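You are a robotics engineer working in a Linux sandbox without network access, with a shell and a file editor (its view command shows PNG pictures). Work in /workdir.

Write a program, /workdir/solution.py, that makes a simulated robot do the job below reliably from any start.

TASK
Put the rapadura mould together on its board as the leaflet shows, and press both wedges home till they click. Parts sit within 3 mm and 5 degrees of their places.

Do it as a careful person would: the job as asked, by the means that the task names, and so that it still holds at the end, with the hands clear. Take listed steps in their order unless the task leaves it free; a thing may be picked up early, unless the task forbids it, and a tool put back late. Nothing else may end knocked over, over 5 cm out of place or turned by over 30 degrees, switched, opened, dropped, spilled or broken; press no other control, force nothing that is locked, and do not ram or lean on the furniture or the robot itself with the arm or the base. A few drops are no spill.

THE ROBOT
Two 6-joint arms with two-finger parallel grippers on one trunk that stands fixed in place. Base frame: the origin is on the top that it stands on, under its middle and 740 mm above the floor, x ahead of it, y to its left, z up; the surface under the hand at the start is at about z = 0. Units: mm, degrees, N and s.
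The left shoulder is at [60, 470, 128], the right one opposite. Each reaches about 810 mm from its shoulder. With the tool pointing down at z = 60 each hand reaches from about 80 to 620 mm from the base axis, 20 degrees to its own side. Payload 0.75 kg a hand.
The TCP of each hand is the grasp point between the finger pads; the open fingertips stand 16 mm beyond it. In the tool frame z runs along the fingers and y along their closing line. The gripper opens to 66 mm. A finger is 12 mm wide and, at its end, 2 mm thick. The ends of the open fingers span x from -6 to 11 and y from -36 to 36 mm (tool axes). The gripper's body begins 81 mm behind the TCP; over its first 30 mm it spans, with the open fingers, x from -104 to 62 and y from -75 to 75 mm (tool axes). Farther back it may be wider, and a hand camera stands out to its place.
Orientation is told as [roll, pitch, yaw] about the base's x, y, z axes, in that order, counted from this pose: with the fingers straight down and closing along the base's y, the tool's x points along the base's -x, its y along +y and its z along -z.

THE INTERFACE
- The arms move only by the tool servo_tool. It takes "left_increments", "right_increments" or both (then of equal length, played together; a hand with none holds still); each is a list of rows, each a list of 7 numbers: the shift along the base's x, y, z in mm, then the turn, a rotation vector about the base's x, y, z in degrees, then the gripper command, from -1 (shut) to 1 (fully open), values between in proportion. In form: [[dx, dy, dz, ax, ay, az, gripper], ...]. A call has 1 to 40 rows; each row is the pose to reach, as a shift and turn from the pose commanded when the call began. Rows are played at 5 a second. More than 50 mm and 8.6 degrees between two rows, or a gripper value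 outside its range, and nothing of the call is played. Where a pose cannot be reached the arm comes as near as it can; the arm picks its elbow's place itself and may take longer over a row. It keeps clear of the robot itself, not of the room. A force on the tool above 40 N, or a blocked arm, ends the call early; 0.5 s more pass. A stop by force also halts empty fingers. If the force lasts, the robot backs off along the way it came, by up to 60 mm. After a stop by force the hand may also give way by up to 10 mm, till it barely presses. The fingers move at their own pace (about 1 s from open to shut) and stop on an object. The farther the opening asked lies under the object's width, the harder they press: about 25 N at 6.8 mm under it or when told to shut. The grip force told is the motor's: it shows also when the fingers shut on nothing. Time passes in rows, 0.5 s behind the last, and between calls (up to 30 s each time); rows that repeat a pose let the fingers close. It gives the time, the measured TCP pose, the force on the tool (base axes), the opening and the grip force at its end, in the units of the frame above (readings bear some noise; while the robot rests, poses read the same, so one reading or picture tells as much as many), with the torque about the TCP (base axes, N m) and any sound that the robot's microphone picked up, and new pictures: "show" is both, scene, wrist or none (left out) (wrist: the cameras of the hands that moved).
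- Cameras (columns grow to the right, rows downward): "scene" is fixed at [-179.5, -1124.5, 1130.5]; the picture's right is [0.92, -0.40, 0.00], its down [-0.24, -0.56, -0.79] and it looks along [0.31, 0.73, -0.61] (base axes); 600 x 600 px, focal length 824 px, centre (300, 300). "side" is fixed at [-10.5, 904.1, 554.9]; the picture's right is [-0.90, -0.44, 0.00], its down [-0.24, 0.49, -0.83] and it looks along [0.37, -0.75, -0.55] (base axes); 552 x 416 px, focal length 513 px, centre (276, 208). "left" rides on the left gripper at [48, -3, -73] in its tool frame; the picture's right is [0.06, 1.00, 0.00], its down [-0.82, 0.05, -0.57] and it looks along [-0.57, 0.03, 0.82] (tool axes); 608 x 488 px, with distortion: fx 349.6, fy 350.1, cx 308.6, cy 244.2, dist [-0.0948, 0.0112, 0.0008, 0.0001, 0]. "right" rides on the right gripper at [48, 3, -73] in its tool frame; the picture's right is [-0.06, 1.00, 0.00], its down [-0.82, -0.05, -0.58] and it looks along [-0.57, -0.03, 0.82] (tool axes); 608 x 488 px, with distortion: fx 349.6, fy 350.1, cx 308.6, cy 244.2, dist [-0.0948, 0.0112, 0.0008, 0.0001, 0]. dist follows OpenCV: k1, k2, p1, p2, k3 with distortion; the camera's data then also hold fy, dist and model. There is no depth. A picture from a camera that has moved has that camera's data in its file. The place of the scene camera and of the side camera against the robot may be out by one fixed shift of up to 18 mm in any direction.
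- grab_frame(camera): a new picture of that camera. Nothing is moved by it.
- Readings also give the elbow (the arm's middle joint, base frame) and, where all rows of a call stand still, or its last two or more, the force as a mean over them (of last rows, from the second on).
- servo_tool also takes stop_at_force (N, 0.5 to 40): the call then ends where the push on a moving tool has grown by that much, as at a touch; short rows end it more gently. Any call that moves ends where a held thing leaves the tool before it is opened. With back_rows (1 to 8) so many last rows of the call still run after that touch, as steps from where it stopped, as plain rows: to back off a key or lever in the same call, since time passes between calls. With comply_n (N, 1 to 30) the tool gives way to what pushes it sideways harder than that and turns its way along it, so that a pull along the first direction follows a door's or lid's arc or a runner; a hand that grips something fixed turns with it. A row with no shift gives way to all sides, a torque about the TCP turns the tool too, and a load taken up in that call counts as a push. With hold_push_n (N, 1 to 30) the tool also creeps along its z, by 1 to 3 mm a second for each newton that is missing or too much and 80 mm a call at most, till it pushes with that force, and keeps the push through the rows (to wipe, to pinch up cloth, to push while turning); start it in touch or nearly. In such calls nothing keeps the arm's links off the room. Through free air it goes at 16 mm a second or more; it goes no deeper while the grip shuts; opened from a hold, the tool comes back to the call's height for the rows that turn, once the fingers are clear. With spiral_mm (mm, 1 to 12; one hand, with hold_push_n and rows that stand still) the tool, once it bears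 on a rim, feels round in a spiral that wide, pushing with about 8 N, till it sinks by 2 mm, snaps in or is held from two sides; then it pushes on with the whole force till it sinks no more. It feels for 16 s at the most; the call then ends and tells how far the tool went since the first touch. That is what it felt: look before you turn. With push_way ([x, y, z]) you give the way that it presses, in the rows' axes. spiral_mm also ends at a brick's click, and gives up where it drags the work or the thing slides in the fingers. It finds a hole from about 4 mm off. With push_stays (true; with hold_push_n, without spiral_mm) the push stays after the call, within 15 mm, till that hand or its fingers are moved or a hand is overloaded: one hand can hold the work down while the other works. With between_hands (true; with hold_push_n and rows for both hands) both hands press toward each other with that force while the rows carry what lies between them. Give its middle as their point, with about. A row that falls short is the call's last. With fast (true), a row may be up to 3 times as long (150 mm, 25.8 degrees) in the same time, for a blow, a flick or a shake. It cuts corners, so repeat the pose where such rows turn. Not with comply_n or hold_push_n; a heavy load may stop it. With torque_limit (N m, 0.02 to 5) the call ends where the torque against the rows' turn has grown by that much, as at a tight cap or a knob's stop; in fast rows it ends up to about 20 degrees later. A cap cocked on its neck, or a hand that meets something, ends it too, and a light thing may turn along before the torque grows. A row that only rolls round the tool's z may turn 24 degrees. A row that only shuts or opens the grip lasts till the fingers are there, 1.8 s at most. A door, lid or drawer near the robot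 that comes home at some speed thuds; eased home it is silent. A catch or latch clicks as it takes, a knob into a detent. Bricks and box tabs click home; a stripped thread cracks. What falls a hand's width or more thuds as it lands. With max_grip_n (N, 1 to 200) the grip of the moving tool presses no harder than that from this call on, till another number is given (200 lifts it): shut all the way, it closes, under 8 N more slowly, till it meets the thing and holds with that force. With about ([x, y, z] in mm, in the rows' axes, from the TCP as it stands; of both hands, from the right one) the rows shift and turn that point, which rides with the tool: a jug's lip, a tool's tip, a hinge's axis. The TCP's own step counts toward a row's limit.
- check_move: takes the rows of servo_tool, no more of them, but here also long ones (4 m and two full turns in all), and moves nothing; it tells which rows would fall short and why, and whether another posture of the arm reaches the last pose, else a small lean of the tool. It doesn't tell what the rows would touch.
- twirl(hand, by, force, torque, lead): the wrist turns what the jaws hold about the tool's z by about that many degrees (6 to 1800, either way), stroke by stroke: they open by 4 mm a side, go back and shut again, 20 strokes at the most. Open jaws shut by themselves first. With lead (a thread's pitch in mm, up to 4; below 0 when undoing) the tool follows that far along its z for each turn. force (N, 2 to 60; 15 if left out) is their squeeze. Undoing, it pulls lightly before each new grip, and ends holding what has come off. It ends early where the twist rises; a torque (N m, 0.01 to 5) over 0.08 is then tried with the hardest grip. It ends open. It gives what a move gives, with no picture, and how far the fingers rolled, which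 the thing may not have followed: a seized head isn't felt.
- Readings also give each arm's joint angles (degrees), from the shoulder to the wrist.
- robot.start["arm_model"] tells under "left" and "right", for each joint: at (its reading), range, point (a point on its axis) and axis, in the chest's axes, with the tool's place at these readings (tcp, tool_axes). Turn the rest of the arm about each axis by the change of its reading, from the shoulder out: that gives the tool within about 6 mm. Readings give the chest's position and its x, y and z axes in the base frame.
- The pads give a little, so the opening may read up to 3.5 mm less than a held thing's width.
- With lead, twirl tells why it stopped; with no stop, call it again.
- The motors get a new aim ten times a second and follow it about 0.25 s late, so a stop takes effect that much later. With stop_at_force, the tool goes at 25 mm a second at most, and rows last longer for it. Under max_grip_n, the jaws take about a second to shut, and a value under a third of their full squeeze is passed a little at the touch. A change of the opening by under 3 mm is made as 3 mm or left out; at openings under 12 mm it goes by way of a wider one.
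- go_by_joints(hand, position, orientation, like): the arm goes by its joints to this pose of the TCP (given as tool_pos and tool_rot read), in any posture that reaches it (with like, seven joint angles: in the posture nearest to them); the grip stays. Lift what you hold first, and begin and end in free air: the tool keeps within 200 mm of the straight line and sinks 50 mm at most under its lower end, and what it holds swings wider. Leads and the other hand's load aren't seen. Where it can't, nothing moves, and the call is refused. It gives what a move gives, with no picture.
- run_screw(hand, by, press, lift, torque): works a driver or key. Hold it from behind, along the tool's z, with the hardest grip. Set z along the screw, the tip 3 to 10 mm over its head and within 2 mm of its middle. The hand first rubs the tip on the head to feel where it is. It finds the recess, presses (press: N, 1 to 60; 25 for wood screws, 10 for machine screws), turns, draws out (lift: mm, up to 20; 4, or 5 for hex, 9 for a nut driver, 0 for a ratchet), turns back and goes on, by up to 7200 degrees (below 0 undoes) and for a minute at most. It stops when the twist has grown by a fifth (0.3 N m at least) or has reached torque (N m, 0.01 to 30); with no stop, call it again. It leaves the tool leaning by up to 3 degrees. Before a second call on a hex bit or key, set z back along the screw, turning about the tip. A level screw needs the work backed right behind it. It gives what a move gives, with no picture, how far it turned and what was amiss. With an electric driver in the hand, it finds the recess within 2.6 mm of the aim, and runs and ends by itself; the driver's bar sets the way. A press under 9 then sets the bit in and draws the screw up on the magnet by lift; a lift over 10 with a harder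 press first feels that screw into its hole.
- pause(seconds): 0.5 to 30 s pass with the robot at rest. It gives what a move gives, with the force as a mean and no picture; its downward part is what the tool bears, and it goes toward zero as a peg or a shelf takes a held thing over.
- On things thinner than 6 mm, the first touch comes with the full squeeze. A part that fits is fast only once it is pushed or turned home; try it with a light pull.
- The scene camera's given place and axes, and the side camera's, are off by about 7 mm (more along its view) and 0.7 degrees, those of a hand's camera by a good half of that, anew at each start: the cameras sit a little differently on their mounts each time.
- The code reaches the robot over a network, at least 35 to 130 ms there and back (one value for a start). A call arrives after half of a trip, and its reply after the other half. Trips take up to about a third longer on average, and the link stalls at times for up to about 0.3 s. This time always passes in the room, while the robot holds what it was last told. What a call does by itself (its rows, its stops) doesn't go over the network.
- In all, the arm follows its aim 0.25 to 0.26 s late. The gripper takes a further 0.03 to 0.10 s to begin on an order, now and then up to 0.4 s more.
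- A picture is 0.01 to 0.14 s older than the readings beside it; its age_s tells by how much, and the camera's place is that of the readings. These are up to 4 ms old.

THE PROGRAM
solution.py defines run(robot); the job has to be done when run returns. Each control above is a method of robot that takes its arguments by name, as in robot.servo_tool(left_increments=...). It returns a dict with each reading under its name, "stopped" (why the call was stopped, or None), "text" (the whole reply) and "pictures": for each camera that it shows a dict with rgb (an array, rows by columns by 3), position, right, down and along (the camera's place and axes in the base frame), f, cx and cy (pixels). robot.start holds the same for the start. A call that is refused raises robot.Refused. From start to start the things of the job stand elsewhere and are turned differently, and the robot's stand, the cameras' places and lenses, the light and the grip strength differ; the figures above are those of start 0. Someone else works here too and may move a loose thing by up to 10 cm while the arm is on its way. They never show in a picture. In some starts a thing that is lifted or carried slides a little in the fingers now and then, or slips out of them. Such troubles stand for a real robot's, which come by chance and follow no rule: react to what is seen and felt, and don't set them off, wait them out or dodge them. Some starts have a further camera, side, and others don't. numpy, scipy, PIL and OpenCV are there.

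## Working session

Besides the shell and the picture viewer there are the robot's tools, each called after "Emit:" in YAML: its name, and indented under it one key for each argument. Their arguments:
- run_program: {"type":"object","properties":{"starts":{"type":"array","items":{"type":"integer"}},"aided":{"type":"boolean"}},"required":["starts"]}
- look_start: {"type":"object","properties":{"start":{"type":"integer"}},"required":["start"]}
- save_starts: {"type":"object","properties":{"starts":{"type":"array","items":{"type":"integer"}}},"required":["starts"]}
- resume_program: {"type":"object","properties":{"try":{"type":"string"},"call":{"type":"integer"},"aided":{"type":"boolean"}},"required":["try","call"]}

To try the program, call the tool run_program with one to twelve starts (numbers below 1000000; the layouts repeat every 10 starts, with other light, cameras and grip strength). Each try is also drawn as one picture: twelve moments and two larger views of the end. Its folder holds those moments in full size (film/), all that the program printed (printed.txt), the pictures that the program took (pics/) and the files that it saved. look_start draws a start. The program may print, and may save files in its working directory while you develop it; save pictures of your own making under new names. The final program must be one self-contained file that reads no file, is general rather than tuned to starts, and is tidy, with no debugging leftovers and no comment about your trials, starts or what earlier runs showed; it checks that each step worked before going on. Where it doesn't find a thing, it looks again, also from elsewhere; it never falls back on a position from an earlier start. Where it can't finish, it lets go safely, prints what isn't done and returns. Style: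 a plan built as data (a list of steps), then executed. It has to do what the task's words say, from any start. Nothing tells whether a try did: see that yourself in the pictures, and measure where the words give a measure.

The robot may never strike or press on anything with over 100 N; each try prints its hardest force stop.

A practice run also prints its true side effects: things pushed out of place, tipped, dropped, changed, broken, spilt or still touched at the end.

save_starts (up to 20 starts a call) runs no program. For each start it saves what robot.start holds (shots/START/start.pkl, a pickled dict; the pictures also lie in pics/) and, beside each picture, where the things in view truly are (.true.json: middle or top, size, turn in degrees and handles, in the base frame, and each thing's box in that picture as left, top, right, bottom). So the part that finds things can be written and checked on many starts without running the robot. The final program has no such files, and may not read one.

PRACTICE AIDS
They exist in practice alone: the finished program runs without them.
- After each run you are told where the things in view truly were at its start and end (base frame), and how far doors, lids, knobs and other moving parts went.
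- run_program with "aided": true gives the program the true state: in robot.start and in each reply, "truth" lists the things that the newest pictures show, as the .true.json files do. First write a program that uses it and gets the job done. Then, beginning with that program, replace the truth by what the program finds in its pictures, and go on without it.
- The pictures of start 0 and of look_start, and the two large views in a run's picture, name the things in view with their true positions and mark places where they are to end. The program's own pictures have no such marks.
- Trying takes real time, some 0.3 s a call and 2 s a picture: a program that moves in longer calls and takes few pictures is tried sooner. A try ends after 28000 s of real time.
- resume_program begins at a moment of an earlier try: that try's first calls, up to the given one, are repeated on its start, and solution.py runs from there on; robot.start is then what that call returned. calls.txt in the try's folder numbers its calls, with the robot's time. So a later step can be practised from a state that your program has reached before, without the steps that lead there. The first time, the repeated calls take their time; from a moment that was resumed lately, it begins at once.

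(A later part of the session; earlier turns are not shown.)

View /workdir/v/m.png

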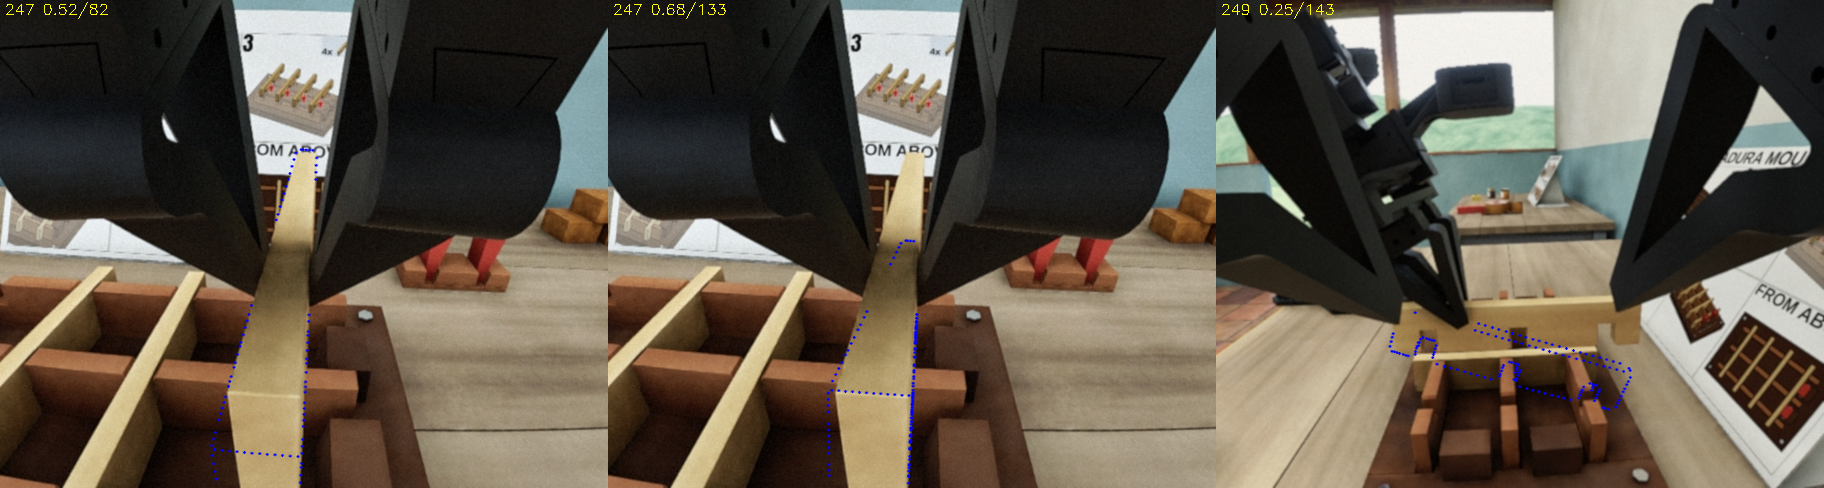

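```bash
cd /workdir && cat build.sh && wc -l src/*.py && ls runs | tail -30
```

```text
#!/bin/bash
cd /workdir; cat src/p1_geometry.py src/p2_shapes.py src/p2_vision.py src/p3_arm.py src/p4_estimate.py src/p5_scene.py src/p5b_fallen.py src/p6_grasp.py src/p7_job.py > solution.py
if [ "$1" = final ]; then python3 dev/strip.py; else if [ -n "$1" ]; then cat src/$1.py >> solution.py; fi; cat src/logger.py >> solution.py; fi
python3 -c "import solution"
    35 src/logger.py
    93 src/p1_geometry.py
   129 src/p2_shapes.py
   207 src/p2_vision.py
   297 src/p3_arm.py
    59 src/p4_estimate.py
   292 src/p5_scene.py
   108 src/p5b_fallen.py
   237 src/p6_grasp.py
   521 src/p7_job.py
     6 src/stub_est.py
    12 src/x_check.py
    25 src/x_drop.py
    17 src/x_drop2.py
    21 src/x_drop3.py
    11 src/x_fric.py
    18 src/x_survey.py
  2088 total
024_start0
024_start1
024_start2
024_start3
024_start4
024_start5
024_start6
024_start7
025_start0
025_start1
025_start13
025_start16
025_start17
025_start20
025_start24
025_start4
025_start8
025_start9
026_start0
026_start4
027_start0
027_start1
027_start13
027_start16
027_start2
027_start24
027_start4
027_start5
027_start8
027_start9
```

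```bash
cd /workdir && cp -r src src_ctx8 && cat src/p1_geometry.py src/p2_shapes.py src/p2_vision.py
```

```text
"""Puts the rapadura mould together: long slats, cross slats, then the two wedges.

Everything is found with the hand cameras, by fitting the parts' edges to the
pictures. The same fits keep an estimate of how far each arm truly lies from its
readings. Poses are 4x4 matrices in the base frame; units are mm and degrees.
"""
from collections import Counter
from contextlib import suppress
from dataclasses import dataclass
from functools import cached_property, lru_cache
from itertools import product

import cv2
import numpy as np
from numpy.linalg import inv, norm
from scipy.spatial.distance import cdist
from scipy.spatial.transform import Rotation


class Trouble(Exception):
    """A step did not work."""


# ---------------------------------------------------------------- geometry

def turn(vector):
    return cv2.Rodrigues(np.radians(np.array(vector, float)))[0]


def turn_of(rotation):
    return np.degrees(cv2.Rodrigues(rotation[:3, :3])[0].ravel())


def squared_up(rotation):
    left, _, right = np.linalg.svd(rotation)
    return left @ right


def pose(position=(0, 0, 0), rotation=np.eye(3)):
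    matrix = np.eye(4)
    matrix[:3, :3], matrix[:3, 3] = rotation, position
    return matrix


def placed(x=0, y=0, z=0, yaw=0, pitch=0, roll=0):
    return pose((x, y, z), turn((0, 0, yaw)) @ turn((0, pitch, 0)) @ turn((roll, 0, 0)))


def nudge(six):
    return pose(six[:3], turn(six[3:]))


def nudge_of(matrix):
    return np.r_[matrix[:3, 3], turn_of(matrix)]


def shifted(matrix, x=0, y=0, z=0):
    return pose((x, y, z)) @ matrix


def apply(matrix, points):
    return np.asarray(points) @ matrix[:3, :3].T + matrix[:3, 3]


def yaw_of(matrix):
    return np.degrees(np.arctan2(matrix[1, 0], matrix[0, 0]))


def wrapped(angle, period=360):
    return (angle + period / 2) % period - period / 2


def difference(goal, start):
    """Shift and turn, in base axes, that lead from one pose to another."""
    return np.r_[goal[:3, 3] - start[:3, 3], turn_of(goal[:3, :3] @ start[:3, :3].T)]


def between(start, goal, shift, angle):
    """Poses along the straight way to the goal, at most `shift` and `angle` apart."""
    way = difference(goal, start)
    count = int(np.ceil(max(norm(way[:3]) / shift, norm(way[3:]) / angle, 1e-6)))
    return [pose(start[:3, 3] + way[:3] * share, turn(way[3:] * share) @ start[:3, :3])
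            for share in np.arange(1, count + 1) / count]


DOWN = pose(rotation=np.diag([-1.0, 1.0, -1.0]))


def hand(*place, **named):
    """The pose of a tool that points down, turned as `placed` does."""
    return placed(*place, **named) @ DOWN


# ---------------------------------------------------------------- shapes

class Prism:
    """A polygon drawn out along one axis of its frame."""

    def __init__(self, profile, axis, low, high, frame=np.eye(4)):
        self.profile, self.axis, self.low, self.high = np.array(profile, float), axis, low, high
        self.frame, self.plane = frame, [k for k in range(3) if k != axis]
        ends = np.array([np.insert(self.profile, axis, at, axis=1) for at in (low, high)])
        self.box = ends.min((0, 1)), ends.max((0, 1))
        first, last = apply(frame, ends)
        self.corners = np.concatenate([first, last])
        self.edges = np.concatenate([np.stack(pair, 1) for pair in (
            (first, last), (first, np.roll(first, 1, 0)), (last, np.roll(last, 1, 0)))])

    def moved(self, place):
        return Prism(self.profile, self.axis, self.low, self.high, place @ self.frame)

    def distance(self, points):
        """How far the nearest of the points is from the box around the prism."""
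        local = apply(inv(self.frame), points)
        beyond = np.maximum(self.box[0] - local, local - self.box[1])
        return (norm(np.maximum(beyond, 0), axis=1) + np.minimum(beyond.max(1), 0)).min()

    def hides(self, points, eye):
        """Which of the points lie behind the prism, seen from the eye."""
        def cross(a, b):
            return a[..., 0] * b[..., 1] - a[..., 1] * b[..., 0]

        def nonzero(values):
            return np.where(np.abs(values) < 1e-9, 1e-9, values)

        points, eye = apply(inv(self.frame), points), apply(inv(self.frame), eye)
        rays = eye - points
        ends = (np.array([[self.low], [self.high]]) - points[:, self.axis]) / nonzero(rays[:, self.axis])
        enter = np.maximum(ends.min(0), 0.4 / norm(rays, axis=1))
        leave = np.minimum(ends.max(0), 1)
        sides = np.roll(self.profile, -1, 0) - self.profile
        to_sides, flat = self.profile - points[:, None, self.plane], rays[:, None, self.plane]
        slant = nonzero(cross(flat, sides))
        depth, share = cross(to_sides, sides) / slant, cross(to_sides, flat) / slant
        hits = (share >= 0) & (share < 1) & (depth > enter[:, None])
        return (leave > enter) & ((hits.sum(1) % 2 == 1) | (hits & (depth < leave[:, None])).any(1))


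class Shape:
    """A part. Its origin is on its foot, x runs along it and z points up."""

    def __init__(self, name, colour, prisms):
        self.name, self.colour, self.prisms = name, colour, prisms
        self.finest_gap = 3 if len(prisms) == 1 else 7
        self.edges = np.concatenate([prism.edges for prism in prisms])
        self.corners = np.concatenate([prism.corners for prism in prisms])
        self.foot = self.corners[self.corners[:, 2] == 0]
        self.low, self.high = self.corners.min(0), self.corners.max(0)
        self.middle, self.size = (self.low + self.high) / 2, self.high - self.low
        self.outline = np.linspace(self.edges[:, 0], self.edges[:, 1], 7).reshape(-1, 3)

    def moved(self, place):
        return [prism.moved(place) for prism in self.prisms]


def block(x0, x1, y0, y1, z0, z1):
    return Prism([(x0, z0), (x1, z0), (x1, z1), (x0, z1)], 1, y0, y1)


def slots(middles, top, floor, half_width, chamfer=(0, 0)):
    """The outline of slots in a level edge, from high x to low x."""
    flank = [(half_width + chamfer[0], top), (half_width, top - chamfer[1]), (half_width, floor)]
    flank = flank if chamfer[0] else flank[1:]
    outline = flank + [(-x, z) for x, z in reversed(flank)]
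    return [(middle + x, z) for middle in sorted(middles, reverse=True) for x, z in outline]


GROOVES = (66, 0, -66)
NOTCHES = (-105, -35, 35, 105)
BOARD_TOP, GROOVE_FLOOR, LUG_TOP, MOULD_TOP = 30, 25, 56, 66


def board_prisms():
    grooved = [(-110, 0), (110, 0), (110, BOARD_TOP),
               *slots(GROOVES, BOARD_TOP, GROOVE_FLOOR, 6.55, (1.5, 1.5)), (-110, BOARD_TOP)]
    stop = [(-138, BOARD_TOP), (-112.4, BOARD_TOP), (-112.4, LUG_TOP - 4.7), (-117.1, LUG_TOP), (-138, LUG_TOP)]
    ramp = [(121.8, BOARD_TOP), (150, BOARD_TOP), (150, LUG_TOP), (126.6, LUG_TOP)]
    return [Prism(grooved, 0, -141.1, 141.1),
            block(141.1, 175, -110, 110, 0, BOARD_TOP), block(-175, -141.1, -110, 110, 0, BOARD_TOP),
            Prism(stop, 1, 17, 49), Prism(stop, 1, -49, -17), Prism(ramp, 1, 15, 51), Prism(ramp, 1, -51, -15)]


BOARD = Shape("board", "brown", board_prisms())
LONG = Shape("long slat", "brown", [Prism(
    [(-140, 0), (140, 0), (140, 41), *slots(NOTCHES, 41, 22.5, 6.7, (2, 2.5)), (-140, 41)], 1, -6, 6)])
CROSS = Shape("cross slat", "yellow", [Prism(
    [(-92, 36), (92, 36), (92, 0), *slots(GROOVES, 0, 18.5, 6.7), (-92, 0)], 1, -6, 6)])
WEDGE = Shape("wedge", "red", [Prism([(0, 0), (9, 0), (21.3, 62), (0, 62)], 1, -15, 15)])
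POCKET = Shape("pocket", "brown", [block(-20, 35, -22, 22, -6, 16)])
# The room behind the board in which the leaflet leans, in the board's axes.
LEAFLET = Shape("leaflet", "white", [block(-190, 190, 195 + 0.45 * z, 400, z, z + 54) for z in range(0, 270, 54)])

# The outline of one shut finger in tool axes, as its camera sees it: far flank, tip, near flank, root.
FINGER = np.array([(-26.8, 6.8, -52), (-2, -0.1, 16.6), (8, 0.35, 17.7), (17.8, 23.6, -33.2),
                   (23.2, 70, -40.5), (-26.8, 70, -62)])
FINGERTIP = 17
PADS = np.array([3, 0, 9])


def finger_outlines(opening):
    return [(FINGER + (0, opening / 2, 0)) * (1, side, 1) for side in (1, -1)]


@lru_cache
def gripper(opening):
    """Boxes around the fingers, and then around their roots, their rail and the cameras, in tool axes."""
    half = opening / 2
    fingers = [block(-4 - 0.4 * up, 9 + 0.2 * up, *sorted((side * half, side * (half + 0.46 * up))),
                     FINGERTIP - up, FINGERTIP - up + 12.5) for up in (12.5, 25, 37.5, 50) for side in (1, -1)]
    return Shape("gripper", "black", fingers + [
        block(-27, 24, -36 - half, 36 + half, -81, -33), block(-30, 30, -75, 75, -115, -81),
        block(40, 78, -24, 24, -81, -61), block(-104, 78, -32, 32, -200, -81)])


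class Fingers:
    """The sharp outline of both fingers, as a shape to fit."""
    prisms, finest_gap = (), 7

    def __init__(self, opening):
        self.edges = np.concatenate([np.stack([line[:3], line[1:4]], 1) for line in finger_outlines(opening)])


# ---------------------------------------------------------------- pictures

def camera_pose(picture):
    axes = np.transpose([picture[key] for key in ("right", "down", "along")])
    return pose(picture["position"], squared_up(axes))


class View:
    """One picture of a hand camera. Points and poses are in the camera's axes."""

    def __init__(self, picture):
        self.camera = camera_pose(picture)
        self.rgb = cv2.GaussianBlur(picture["rgb"].astype(np.float32), (0, 0), 0.7)
        self.size = np.array(self.rgb.shape[1::-1])
        self.focal = np.array([picture["f"], picture.get("fy", picture["f"])])
        self.centre = np.array([picture["cx"], picture["cy"]]) - 0.5
        self.distortion = picture.get("dist", np.zeros(5))
        self.clear = np.pad(np.ones(self.size[::-1] - 8, np.uint8), 4)

    def project(self, points):
        x, y = (np.clip(points[..., k] / np.maximum(points[..., 2], 1e-3), -1.6, 1.6) for k in (0, 1))
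        k1, k2, p1, p2, k3 = self.distortion
        r = x * x + y * y
        gain = 1 + r * (k1 + r * (k2 + r * k3))
        bent = (x * gain + 2 * p1 * x * y + p2 * (r + 2 * x * x), y * gain + 2 * p2 * x * y + p1 * (r + 2 * y * y))
        return np.stack(bent, -1) * self.focal + self.centre

    def cover(self, outline, margin):
        """Leaves out of sight what lies within the outline, or `margin` pixels from it."""
        dense = np.concatenate(np.linspace(outline, np.roll(outline, -1, 0), 12, axis=1))
        pixels = [self.project(dense).round().astype(np.int32)]
        cv2.fillPoly(self.clear, pixels, 0)
        cv2.polylines(self.clear, pixels, True, 0, 2 * margin)

    def sees(self, points):
        column, row = np.moveaxis(np.clip(self.project(points).round().astype(int), 0, self.size - 1), -1, 0)
        return (self.clear[row, column] > 0) & (points[..., 2] > 15)

    @staticmethod
    def sample(image, pixels):
        return cv2.remap(image, pixels.astype(np.float32), None, cv2.INTER_LINEAR, borderMode=cv2.BORDER_REPLICATE)

    @cached_property
    def colours(self):
        """For each part colour, how much every pixel looks like it (-1 to 1), judged against the table."""
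        tone = np.log(cv2.GaussianBlur(self.rgb, (0, 0), 0.8) + 8)
        hues = tone[..., :2] - tone[..., 1:]
        bright = hues[(self.clear > 0) & (tone[..., 1] > np.log(80))]
        table = np.array([0.1, 0.18])
        for radius in (0.13, 0.1, 0.07):
            near = bright[norm(bright - table, axis=1) < radius]
            table = np.median(near, axis=0) if len(near) > 3000 else table
        red, yellow = np.moveaxis(hues - table, -1, 0)
        like_table = (norm(hues - table, axis=2) < 0.07) & (self.clear > 0) & (tone[..., 1] > np.log(60))
        light = tone[..., 1] - (np.median(tone[..., 1][like_table]) if like_table.any() else np.log(150))
        stands_out = tone[..., 1] - np.log(cv2.medianBlur(self.rgb[..., 1].astype(np.uint8), 101) + 8.0)
        brown = np.minimum((red - 0.14) / 0.05, (0.52 - red + yellow) / 0.1)
        likeness = {"brown": brown,
                    "light brown": np.minimum(brown, (light + yellow + 0.3) / 0.15),
                    "yellow": np.minimum((stands_out - 0.16) / 0.06, (yellow - red - 0.025) / 0.02),
                    "light yellow": np.minimum((light + 2 * (yellow - red) - 0.25) / 0.1, (yellow + 0.04) / 0.03),
                    "red": (red - yellow - 0.48) / 0.1}
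        return {name: np.clip(values, -1, 1).astype(np.float32) for name, values in likeness.items()}

    def shows(self, shape, place):
        """Whether the shape's colour is to be seen anywhere well inside its outline."""
        points = apply(place, 0.4 * shape.middle + 0.6 * shape.corners)
        return np.any(self.sees(points) & (self.sample(self.colours[shape.colour], self.project(points)[None]) > 0))

    def edge_points(self, shape, place, blockers):
        """Points on the shape's visible edges, closer together on short ones, and the edges' directions."""
        starts, spans = shape.edges[:, 0], shape.edges[:, 1] - shape.edges[:, 0]
        counts = np.ceil(norm(spans, axis=1)).astype(int)
        edge = np.repeat(np.arange(len(counts)), counts)
        index = np.concatenate([np.arange(count) + 0.5 for count in counts])
        steps = spans[edge] / counts[edge, None]
        points = starts[edge] + steps * index[:, None]
        pitch = norm(self.project(apply(place, points + steps)) - self.project(apply(place, points)), axis=1)
        off_corners = np.minimum(index, counts[edge] - index) * pitch > 3
        chosen = np.flatnonzero(self.sees(apply(place, points)) & off_corners)
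        gap = np.clip(counts[edge] * pitch / 10, shape.finest_gap, 7)
        chosen = chosen[np.diff(np.floor(np.cumsum((pitch / gap)[chosen])), prepend=-1) > 0]
        for prism in shape.prisms:
            chosen = chosen[~prism.hides(points[chosen], inv(place)[:3, 3])]
        for prism in blockers:
            chosen = chosen[~prism.hides(apply(place, points[chosen]), np.zeros(3))]
        return points[chosen], steps[chosen]

    def steps_across(self, pixels, normals, reach):
        """Offsets and clearness (0 to 1) of the colour steps along each normal."""
        offsets = np.arange(-reach - 2, reach + 2.1, 0.5)
        lines = pixels[:, None] + offsets[:, None] * normals[:, None]
        tangents = normals[:, None, ::-1] * (-1, 1)
        profile = np.mean([self.sample(self.rgb, lines + side * tangents) for side in (-3, -1.5, 0, 1.5, 3)], 0)
        slope = norm(profile[:, 3:] - profile[:, :-3], axis=2) / 1.5
        contrast = (slope / (norm(profile[:, 3:] + profile[:, :-3], axis=2) / 2 + 30))[:, 1:-1]
        before, peak, after = slope[:, :-2], slope[:, 1:-1], slope[:, 2:]
        found = offsets[1:-4] + 0.75 + 0.25 * (before - after) / np.minimum(before - 2 * peak + after, -1e-9)
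        clearness = np.where((peak > before) & (peak >= after), contrast ** 2 / (contrast ** 2 + 0.035 ** 2), 0)
        best = np.argsort(-clearness, axis=1)[:, :3 + reach // 4]
        return np.take_along_axis(found, best, 1), np.take_along_axis(clearness, best, 1)


@dataclass
class Fit:
    """A shape laid over a picture: the nudge to the guess, and how well how many edge points are met."""
    change: np.ndarray
    spread: np.ndarray
    prior: np.ndarray
    score: float = 0.0
    count: int = 0

    @property
    def support(self):
        return self.count * (self.score - 0.4)

    @property
    def merit(self):
        """Like the support, but the number of points counts less."""
        return np.sqrt(self.count) * (self.score - 0.4)


SCATTER = np.vstack([np.zeros(6), np.random.default_rng(0).normal(size=(47, 6))])
# Rounds of a fit: number of starts, their scatter, and the first and last tolerance in pixels.
FIT_ROUNDS = ((48, 1.0, 7, 2), (24, 0.6, 5, 1.5), (1, 0, 2, 1.2), (1, 0, 1.5, 0.9))


def edge_model(view, shape, guess, change, blockers):
    """The pixels of the shape's edge points, their normals, and how far a further change moves them along these."""
    points, directions = view.edge_points(shape, guess @ nudge(change), blockers)

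    def pixels_at(six, where=points):
        return view.project(apply(guess @ nudge(six), where))

    pixels = pixels_at(change)
    normals = (pixels_at(change, points + 0.1 * directions) - pixels)[:, ::-1] * (-1, 1)
    normals /= norm(normals, axis=1, keepdims=True) + 1e-12
    slopes = [((pixels_at(change + 0.01 * unit) - pixels) * normals).sum(1) / 0.01 for unit in np.eye(6)]
    return view, pixels, normals, np.transpose(slopes)


def fit_shape(shape, spread, *sights):
    """Fits the shape's edges to one or more pictures.

    A sight is a view, the guessed pose in its axes and the prisms that may block it.
    `spread` is the covariance of a nudge to the guess.
    """
    firmness, root = inv(spread), np.linalg.cholesky(spread)
    change = np.zeros(6)
    for starts, scatter, coarse, fine in FIT_ROUNDS:
        models = [edge_model(view, shape, guess, change, blockers) for view, guess, blockers in sights]
        slopes = np.vstack([model[3] for model in models])
        if len(slopes) < 8:
            return Fit(np.zeros(6), spread, spread)
        reach = int(min(2.5 * coarse + 2 * scatter * np.percentile(norm(slopes @ root, axis=1), 90), 60))
        offsets, clearness = np.hstack([view.steps_across(pixels, normals, reach)
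                                        for view, pixels, normals, _ in models if len(pixels)])
        trials = scatter * SCATTER[:starts] @ root.T
        for tolerance in np.geomspace(coarse, fine, 8):
            misses = offsets - (trials @ slopes.T)[:, :, None]
            weights = clearness * np.exp(-0.5 * (misses / tolerance) ** 2)
            aims = offsets[np.arange(len(slopes)), weights.argmax(2)]
            weights = weights.max(2)
            weighted = weights[:, None] * slopes.T / (2 * tolerance) ** 2
            information = weighted @ slopes + firmness
            trials = np.linalg.solve(information, weighted @ aims[..., None] - (firmness @ change)[:, None])[..., 0]
        changes = change + trials
        best = np.argmax(weights.sum(1) / 4 - (changes @ firmness * changes).sum(1) / 2)
        change = changes[best]
    return Fit(change, inv(information[best]), spread, weights[best].mean(), len(slopes))


def leeway(sigmas, pivot=(0, 0, 0)):
    """The covariance of a nudge whose turns go about the pivot."""
    lever = np.eye(6)
    lever[:3, 3:] = np.radians(np.cross(pivot, np.eye(3)).T)
    return lever @ np.diag(np.square(sigmas)) @ lever.T


def colour_matches(view, camera, colour, footprint, heights, region, yaws, most):
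    """Places (x, y, yaw) in the region where a body of that colour and footprint may stand."""
    pitch = np.clip(min(footprint) / 8, 2.5, 5)
    x, y = np.meshgrid(np.arange(*region[:2], pitch), np.arange(*region[2:], pitch))
    layers = [apply(inv(camera), np.dstack([x, y, np.full_like(x, z)])) for z in heights]
    filled = np.min([view.sample(view.colours[colour], view.project(layer)) * view.sees(layer) for layer in layers], 0)

    def outside(dx, dy, yaw, size):
        along, across = turn((0, 0, -yaw))[:2, :2] @ np.stack([dx.ravel(), dy.ravel()])
        return np.maximum(np.abs(along) - size[0] / 2, np.abs(across) - size[1] / 2).reshape(dx.shape)

    half = int((norm(footprint) / 2 + 10) / pitch)
    span = np.arange(-half, half + 1) * pitch
    scores = []
    for yaw in yaws:
        distance = outside(*np.meshgrid(span, span), yaw, footprint)
        body, halo = (distance < 0) & (distance > -40), (distance > 1) & (distance < 4 * pitch)
        kernel = (body / body.sum() - 0.5 * halo / halo.sum()).astype(np.float32)
        scores.append(cv2.filter2D(filled, -1, kernel, borderType=cv2.BORDER_CONSTANT))
    score, best_yaw = np.max(scores, 0), np.asarray(yaws)[np.argmax(scores, 0)]
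    matches = []
    while len(matches) < most and score.max() > 0.55:
        at = np.unravel_index(score.argmax(), score.shape)
        matches.append((x[at], y[at], best_yaw[at]))
        score[outside(x - x[at], y - y[at], best_yaw[at], np.multiply(footprint, (1.6, 1))) < 10] = 0
    return matches
```

```bash
cd /workdir && cat src/p3_arm.py src/p4_estimate.py
```

```text
# ---------------------------------------------------------------- arms

class Chain:
    """Kinematics of one arm."""
    JOINTS = [0, 1, 3, 4, 5, 6]

    def __init__(self, model, chest):
        self.zero, self.limits, points, axes = (
            np.array(model[key], float)[self.JOINTS] for key in ("at", "range", "point", "axis"))
        self.points = points + chest
        self.axes = axes / norm(axes, axis=1, keepdims=True)
        self.tool = pose(np.add(model["tcp"], chest), squared_up(np.transpose(model["tool_axes"])))
        shoulder, elbow, wrist = self.points[[1, 2, 4]]
        self.wrist, self.span = apply(inv(self.tool), wrist), norm(elbow - shoulder) + norm(wrist - elbow)

    def forward(self, joints):
        """The tool's pose, and its change per degree of each joint."""
        link, axes, points = np.eye(4), [], []
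        for axis, point, angle in zip(self.axes, self.points, joints - self.zero):
            axes.append(link[:3, :3] @ axis)
            points.append(apply(link, point))
            rotation = turn(axis * angle)
            link = link @ pose(point - rotation @ point, rotation)
        tool = link @ self.tool
        levers = np.radians(np.cross(axes, tool[:3, 3] - points))
        return tool, np.vstack([levers.T, np.transpose(axes)])

    def solve(self, goal, joints):
        """Joint angles near the given ones that reach the goal, or None."""
        if norm(apply(goal, self.wrist) - self.points[1]) > self.span:
            return None
        joints = np.array(joints, float)
        for _ in range(40):
            tool, slopes = self.forward(joints)
            miss = difference(goal, tool)
            if norm(miss) < 0.005:
                return joints
            step = np.linalg.solve(slopes.T @ slopes + 1e-4 * np.eye(6), slopes.T @ miss)
            joints += step * min(1, 15 / np.abs(step).max())
            if joints[4] < 0:
                joints[3:] = joints[3] + 180, -joints[4], joints[5] + 180
        return None


class Friction:
    """Learns how far each joint trails its command: a sag, and a band to either side of it."""
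    USUAL = np.array([[0, 0.13], [0, 0.98], [-0.28, 0.37], [0, 0.15], [-0.15, 0.28], [0, 0.14]])
    LEEWAY = (1.4, 0.6)

    def __init__(self):
        self.state = self.USUAL.copy()
        self.spread = np.array([np.diag([0.25, 0.15 * band]) ** 2 for band in self.USUAL[:, 1]])

    @staticmethod
    def terms(sense, reach):
        return np.column_stack([np.ones(6), sense * [1, 0.36 + 0.0016 * reach, 1, 1, 1, 1]])

    def lead(self, sense, reach):
        """How far the command has to lie ahead for joints that move in the given senses."""
        shoulder_sag = np.array([0, 0.96 - 0.0045 * reach, 0, 0, 0, 0])
        return shoulder_sag + (self.terms(sense, reach) * self.state).sum(1)

    def learn(self, lag, sense, reach, travel):
        surprise = np.clip(lag - self.lead(sense, reach), -1, 1)
        drift = 0.03 + 0.005 * min(travel, 50)
        for joint, terms in enumerate(self.terms(sense, reach)):
            spread = self.spread[joint]
            spread += np.diag([drift, 0.1 * drift]) ** 2
            if sense[joint]:
                gain = spread @ terms / (terms @ spread @ terms + 0.18 ** 2)
                self.state[joint] += gain * surprise[joint]
                spread -= np.outer(gain, terms @ spread)
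        self.state = np.clip(self.state, self.USUAL - self.LEEWAY, self.USUAL + self.LEEWAY)


class Arm:
    """Moves one hand through true poses, making up for joint friction and reading errors."""
    FULL_OPENING, LONGEST_ROW = 66.0, (48, 8.3)
    MOST_WAIST, LEAST_ELBOW, LEAST_WRIST = 75.5, 22, 12

    def __init__(self, robot, side, estimate):
        self.robot, self.side, self.estimate = robot, side, estimate
        self.chain = Chain(robot.start["arm_model"][side], np.array(robot.start["chest position"]))
        self.limits = self.chain.limits + (3, -3)
        self.limits[0, 1], self.limits[2, 0], self.limits[4, 0] = self.MOST_WAIST, self.LEAST_ELBOW, self.LEAST_WRIST
        self.friction = Friction()
        self.note(robot.start)
        self.aim = self.resting_aim()
        self.mount = inv(self.reading) @ camera_pose(robot.start["pictures"][side])
        self.grip_command, self.clicked, self.aim_known = 1.0, False, True
        self.view = None
        self.held = self.hold = self.last_seating = self.lost = None

    def note(self, reply):
        roll, pitch, yaw = reply[self.side + "_tool_rot"]
        self.reading = hand(*reply[self.side + "_tool_pos"], yaw, pitch, roll)
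        rounded = np.array(reply[self.side + "_joint angles"])[Chain.JOINTS]
        exact = self.chain.solve(self.reading, rounded)
        self.joints = rounded if exact is None else exact
        self.opening = reply[self.side + "_opening"]
        self.force = np.array(reply[self.side + "_wrist_force"])

    @property
    def tool(self):
        return self.estimate.tool(self)

    @property
    def camera(self):
        return self.estimate.camera(self)

    def posture(self, goal, near=None):
        """Readings at which the tool truly is at the goal, whatever the joints' limits; or None."""
        offsets = self.estimate.joint_offsets(self)
        joints = self.chain.solve(goal, (self.joints if near is None else near) + offsets)
        return None if joints is None else wrapped(joints - offsets)

    def joints_for(self, goal, near=None, margin=0):
        """The posture for the goal, or None where that is out of reach."""
        joints, (low, high) = self.posture(goal, near), self.limits.T
        within = joints is not None and np.all((joints > low + 6 * margin) & (joints < high - margin))
        return joints if within else None

    def can_use(self, tool, rise):
        joints = self.joints_for(tool, margin=1)
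        return joints is not None and self.joints_for(shifted(tool, z=rise), joints, margin=1) is not None

    def effort(self, start, goal):
        """A cost of working at the goal: less for a small turn, and with the camera towards the shoulder."""
        if not self.can_use(goal, 50):
            return np.inf
        outward = goal[:2, 3] - self.chain.points[0, :2]
        swing = abs(wrapped(yaw_of(goal) - yaw_of(start)))
        return 1 + goal[:2, 0] @ outward / norm(outward) + swing / 200

    def raised(self, tool, height):
        """The pose brought up to that height at least, and drawn in or ahead if the arm's reach asks for it."""
        inward, high = (self.chain.points[0] - tool[:3, 3])[:2], shifted(tool, z=max(height - tool[2, 3], 0))
        shifts = [pull * inward / norm(inward) + (ahead, 0) for pull, ahead in product(range(0, 100, 10), (0, 15, 30))]
        for shift in sorted(shifts, key=norm):
            if self.joints_for(shifted(high, *shift), margin=0.3) is not None:
                return shifted(high, *shift)
        return high

    def facing(self, point, bearing, distance, slant):
        """A pose in which the camera looks at the point from that side, past the fingers, or None."""
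        ray = turn((0, 0, bearing)) @ turn((0, slant, 0)) @ (0, 0, -1)
        for yaw in (180, 150, 210, 120, 240, 90, 270):
            level = hand(yaw=bearing + yaw)[:3, :3]
            axis = np.cross(level @ turn((0, -14, 0))[:, 2], ray)
            axes = turn(axis * np.degrees(np.arcsin(norm(axis))) / norm(axis)) @ level
            tool = pose(point - distance * ray - axes @ self.mount[:3, 3], axes)
            if self.joints_for(tool, margin=1) is not None:
                return tool
        return None

    def reach_of(self, tool):
        return norm(tool[:2, 3] - self.chain.points[0, :2])

    def resting_aim(self):
        sag = self.friction.lead(np.zeros(6), self.reach_of(self.reading))
        return self.chain.forward(self.joints + sag)[0]

    def renew_aim(self):
        """After a stop it is not known which pose the rows count from, so that pose is set anew."""
        self.aim = self.resting_aim()
        angles = Rotation.from_matrix((self.aim @ inv(DOWN))[:3, :3]).as_euler("xyz", degrees=True)
        self.aim_known = False
        with suppress(self.robot.Refused):
            self.note(self.robot.go_by_joints(hand=self.side, position=self.aim[:3, 3].tolist(),
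                                              orientation=angles.tolist(), like=np.insert(self.joints, 2, 0).tolist()))
            self.aim_known = True

    def follow(self, path, touching=False):
        """Plays the poses of the path, one a row. Tells why the arm was stopped, if it was."""
        start = rest = joints = self.joints
        sense, aims = np.zeros(6), [self.aim]
        for goal in path:
            wanted = self.posture(goal, joints)
            if wanted is None or np.abs(np.clip(wanted, *self.limits.T) - wanted).max() > 5:
                raise Trouble(f"the {self.side} arm cannot reach {goal[:3, 3].round()}")
            joints = np.clip(wanted, *self.limits.T)
            gap = joints - rest
            sense = np.where(np.abs(gap) > 0.06, np.sign(gap), np.where(gap * sense >= 0, sense, 0))
            rest = np.where(sense != 0, joints, rest)
            command = rest + self.friction.lead(sense, self.reach_of(goal))
            aims += between(aims[-1], self.chain.forward(command)[0], *self.LONGEST_ROW)
        learning, stopped = self.aim_known and not touching, None
        for first in range(1, len(aims), 40):
            stopped = stopped or self.send(aims[first:first + 40])
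        travel = np.abs(self.joints - start)
        self.estimate.age(self, travel)
        if learning and not stopped:
            self.friction.learn(command - self.joints, sense, self.reach_of(self.reading), travel.max())
        return stopped

    def send(self, aims):
        rows = [[*difference(aim, self.aim).tolist(), self.grip_command] for aim in aims]
        reply = self.robot.servo_tool(**{self.side + "_increments": rows})
        self.note(reply)
        self.aim = aims[-1]
        self.clicked |= any(sound in reply.get("heard", "") for sound in ("snap", "click"))
        stopped = reply["stopped"] or ("out of reach" if "out of reach" in reply["text"] else "")
        if stopped or reply.get("heard"): print('   !!', stopped, reply.get("heard"), self.opening, self.tool[:3, 3])  # dev
        if stopped or not self.aim_known:
            self.renew_aim()
        if self.held and (self.opening < 5 or "left the tool" in stopped):
            self.held, self.lost = None, Part(self.held, self.tool @ self.hold)
            raise Trouble(f"the {self.lost.shape.name} has slipped out of the fingers")
        return stopped

    def can_follow(self, path, joints):
        for goal in path:
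            before, joints = joints, self.joints_for(goal, joints)
            if joints is None or np.abs(joints - before).max() > 90:
                return False
        return True

    def way(self, start, goal, step):
        """Poses up to the goal: on the straight line where the joints allow it, else as the joints go."""
        straight = between(start, goal, step, step / 5)
        first, last = self.posture(start), self.posture(goal)
        if first is None or last is None or len(straight) < 3 or self.can_follow(straight, first):
            return straight
        count = max(len(straight), int(np.abs(last - first).max() / (step / 5)))
        offsets = self.estimate.joint_offsets(self)
        curved = [self.chain.forward(joints + offsets)[0] for joints in np.linspace(first, last, count + 1)]
        line = np.linspace(start[:3, 3], goal[:3, 3], count + 1)
        turning = [pose(point, tool[:3, :3]) for point, tool in zip(line, curved)]
        if self.can_follow(turning, first):
            return turning[1:]
        return [self.raised(tool, point[2]) for point, tool in zip(line, curved)][1:]

    def lowest(self, tool):
        """The height of the held part's lowest corner, with the tool at that pose."""
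        return apply(tool @ self.hold, self.held.corners)[:, 2].min()

    def kept_up(self, start, way):
        """The way, raised wherever the held part would swing down on it."""
        floor = min(self.lowest(start), self.lowest(way[-1]), 110)
        dips = [floor - self.lowest(tool) for tool in way]
        return [self.raised(tool, tool[2, 3] + dip) if dip > 1 else tool for tool, dip in zip(way, dips)]

    def go(self, *goals, step=35, touching=False):
        """Moves through the goals, `step` mm a row."""
        path = [self.tool]
        for goal in goals:
            way = self.way(path[-1], goal, step)
            path += self.kept_up(path[-1], way) if self.held else way
        return self.follow(path[1:] + path[-1:], touching)

    def move(self, *goals, step=35):
        """Goes through free air, where a stop means trouble."""
        stopped = self.go(*goals, step=step)
        if stopped:
            raise Trouble(f"the {self.side} arm did not get through: {stopped}")

    def dipped(self, tool, depth):
        """Where the pose gets when the shoulder alone lowers it by that depth."""
        lowered = self.joints + (0, np.degrees(depth / self.reach_of(tool)), 0, 0, 0, 0)
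        return self.chain.forward(lowered)[0] @ inv(self.chain.forward(self.joints)[0]) @ tool

    def push(self, *depths):
        """Aims ever deeper under the tool, up to a click.

        Only the shoulder is moved: it is the joint that gives way, so the tool doesn't wander when it meets something.
        """
        start = self.tool
        for before, depth in zip((0, *depths), depths):
            path = [self.dipped(start, part) for part in (*np.arange(before + 3, depth, 3), depth, depth)]
            if self.follow(path, touching=True) or self.clicked:
                break
            print('   push', depth, difference(self.tool, start), self.force) if len(depths) > 1 else 0  # dev

    def settle(self, goal, tolerance):
        """Goes to the goal through free air, and corrects till the readings agree with it."""
        for _ in range(4):
            self.move(goal)
            miss = norm(difference(goal, self.tool) * (1, 1, 1, 1.5, 1.5, 1.5))
            if miss < tolerance:
                return
        if miss > 5: print('   settle', miss, difference(goal, self.tool), self.force)  # dev
        if miss > 15:
            raise Trouble(f"something is in the way of the {self.side} hand")

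    def relax(self):
        """Takes the push off whatever the tool touches."""
        self.send(between(self.aim, self.resting_aim(), *self.LONGEST_ROW))

    def ask_opening(self, opening):
        """Sets the opening that the fingers take with the next move."""
        self.grip_command = 2 * float(opening) / self.FULL_OPENING - 1

    def grip(self, opening):
        self.ask_opening(opening)
        self.send([self.aim] * 2)


# ---------------------------------------------------------------- calibration

class Estimate:
    """A Kalman filter on each arm's joint offsets and camera mount, and on the board's place."""
    FIRST = {"left": 0, "right": 12}

    def __init__(self):
        arm = [1, 1.2, 1.2, 2.5, 2.5, 2.5, 3, 3, 5, 0.4, 0.4, 0.4]
        self.state = np.zeros(27)
        self.spread = np.diag(np.square(arm + arm + [15, 15, 3]))

    def joint_offsets(self, arm):
        return self.state[self.FIRST[arm.side]:][:6]

    def tool(self, arm):
        return arm.chain.forward(arm.joints + self.joint_offsets(arm))[0]

    def mount(self, arm):
        return arm.mount @ nudge(self.state[self.FIRST[arm.side]:][6:12])

    def camera(self, arm):
        return self.tool(arm) @ self.mount(arm)

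    @property
    def board(self):
        x, y, yaw = self.state[24:]
        return placed(x, y, 0, yaw)

    def suppose_mount(self, arm, shift):
        self.state[self.FIRST[arm.side]:][6:9] = shift

    def suppose_board(self, place):
        self.state[24:] = *place[:2, 3], yaw_of(place)

    def age(self, arm, travel):
        """The offsets change a little with every move."""
        joints = self.FIRST[arm.side] + np.arange(6)
        self.spread[joints, joints] += np.array([0.3, 1, 1, 1, 2, 1]) * (0.001 + 0.002 * travel + 0.0005 * travel.max())

    def fit(self, view, shape, place_now, freedom, blockers=(), learn_above=1.0):
        """Fits a shape whose pose in the camera's axes is expected at place_now().

        `freedom` is the covariance of how far the shape may lie from there for reasons of its own.
        A fit that scores above `learn_above` also corrects the estimate.
        """
        state, guess, slopes = self.state, place_now(), []
        for unit in np.eye(len(state)):
            self.state = state + 0.02 * unit
            slopes.append(nudge_of(inv(guess) @ place_now()) / 0.02)
        self.state = state
        link = self.spread @ np.array(slopes)
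        fit = fit_shape(shape, np.transpose(slopes) @ link + freedom, (view, guess, blockers))
        if fit.score > learn_above and fit.count > 40:
            gain = link @ inv(fit.prior)
            self.state = state + gain @ fit.change
            self.spread = self.spread - gain @ (fit.prior - fit.spread) @ gain.T
        return fit
```

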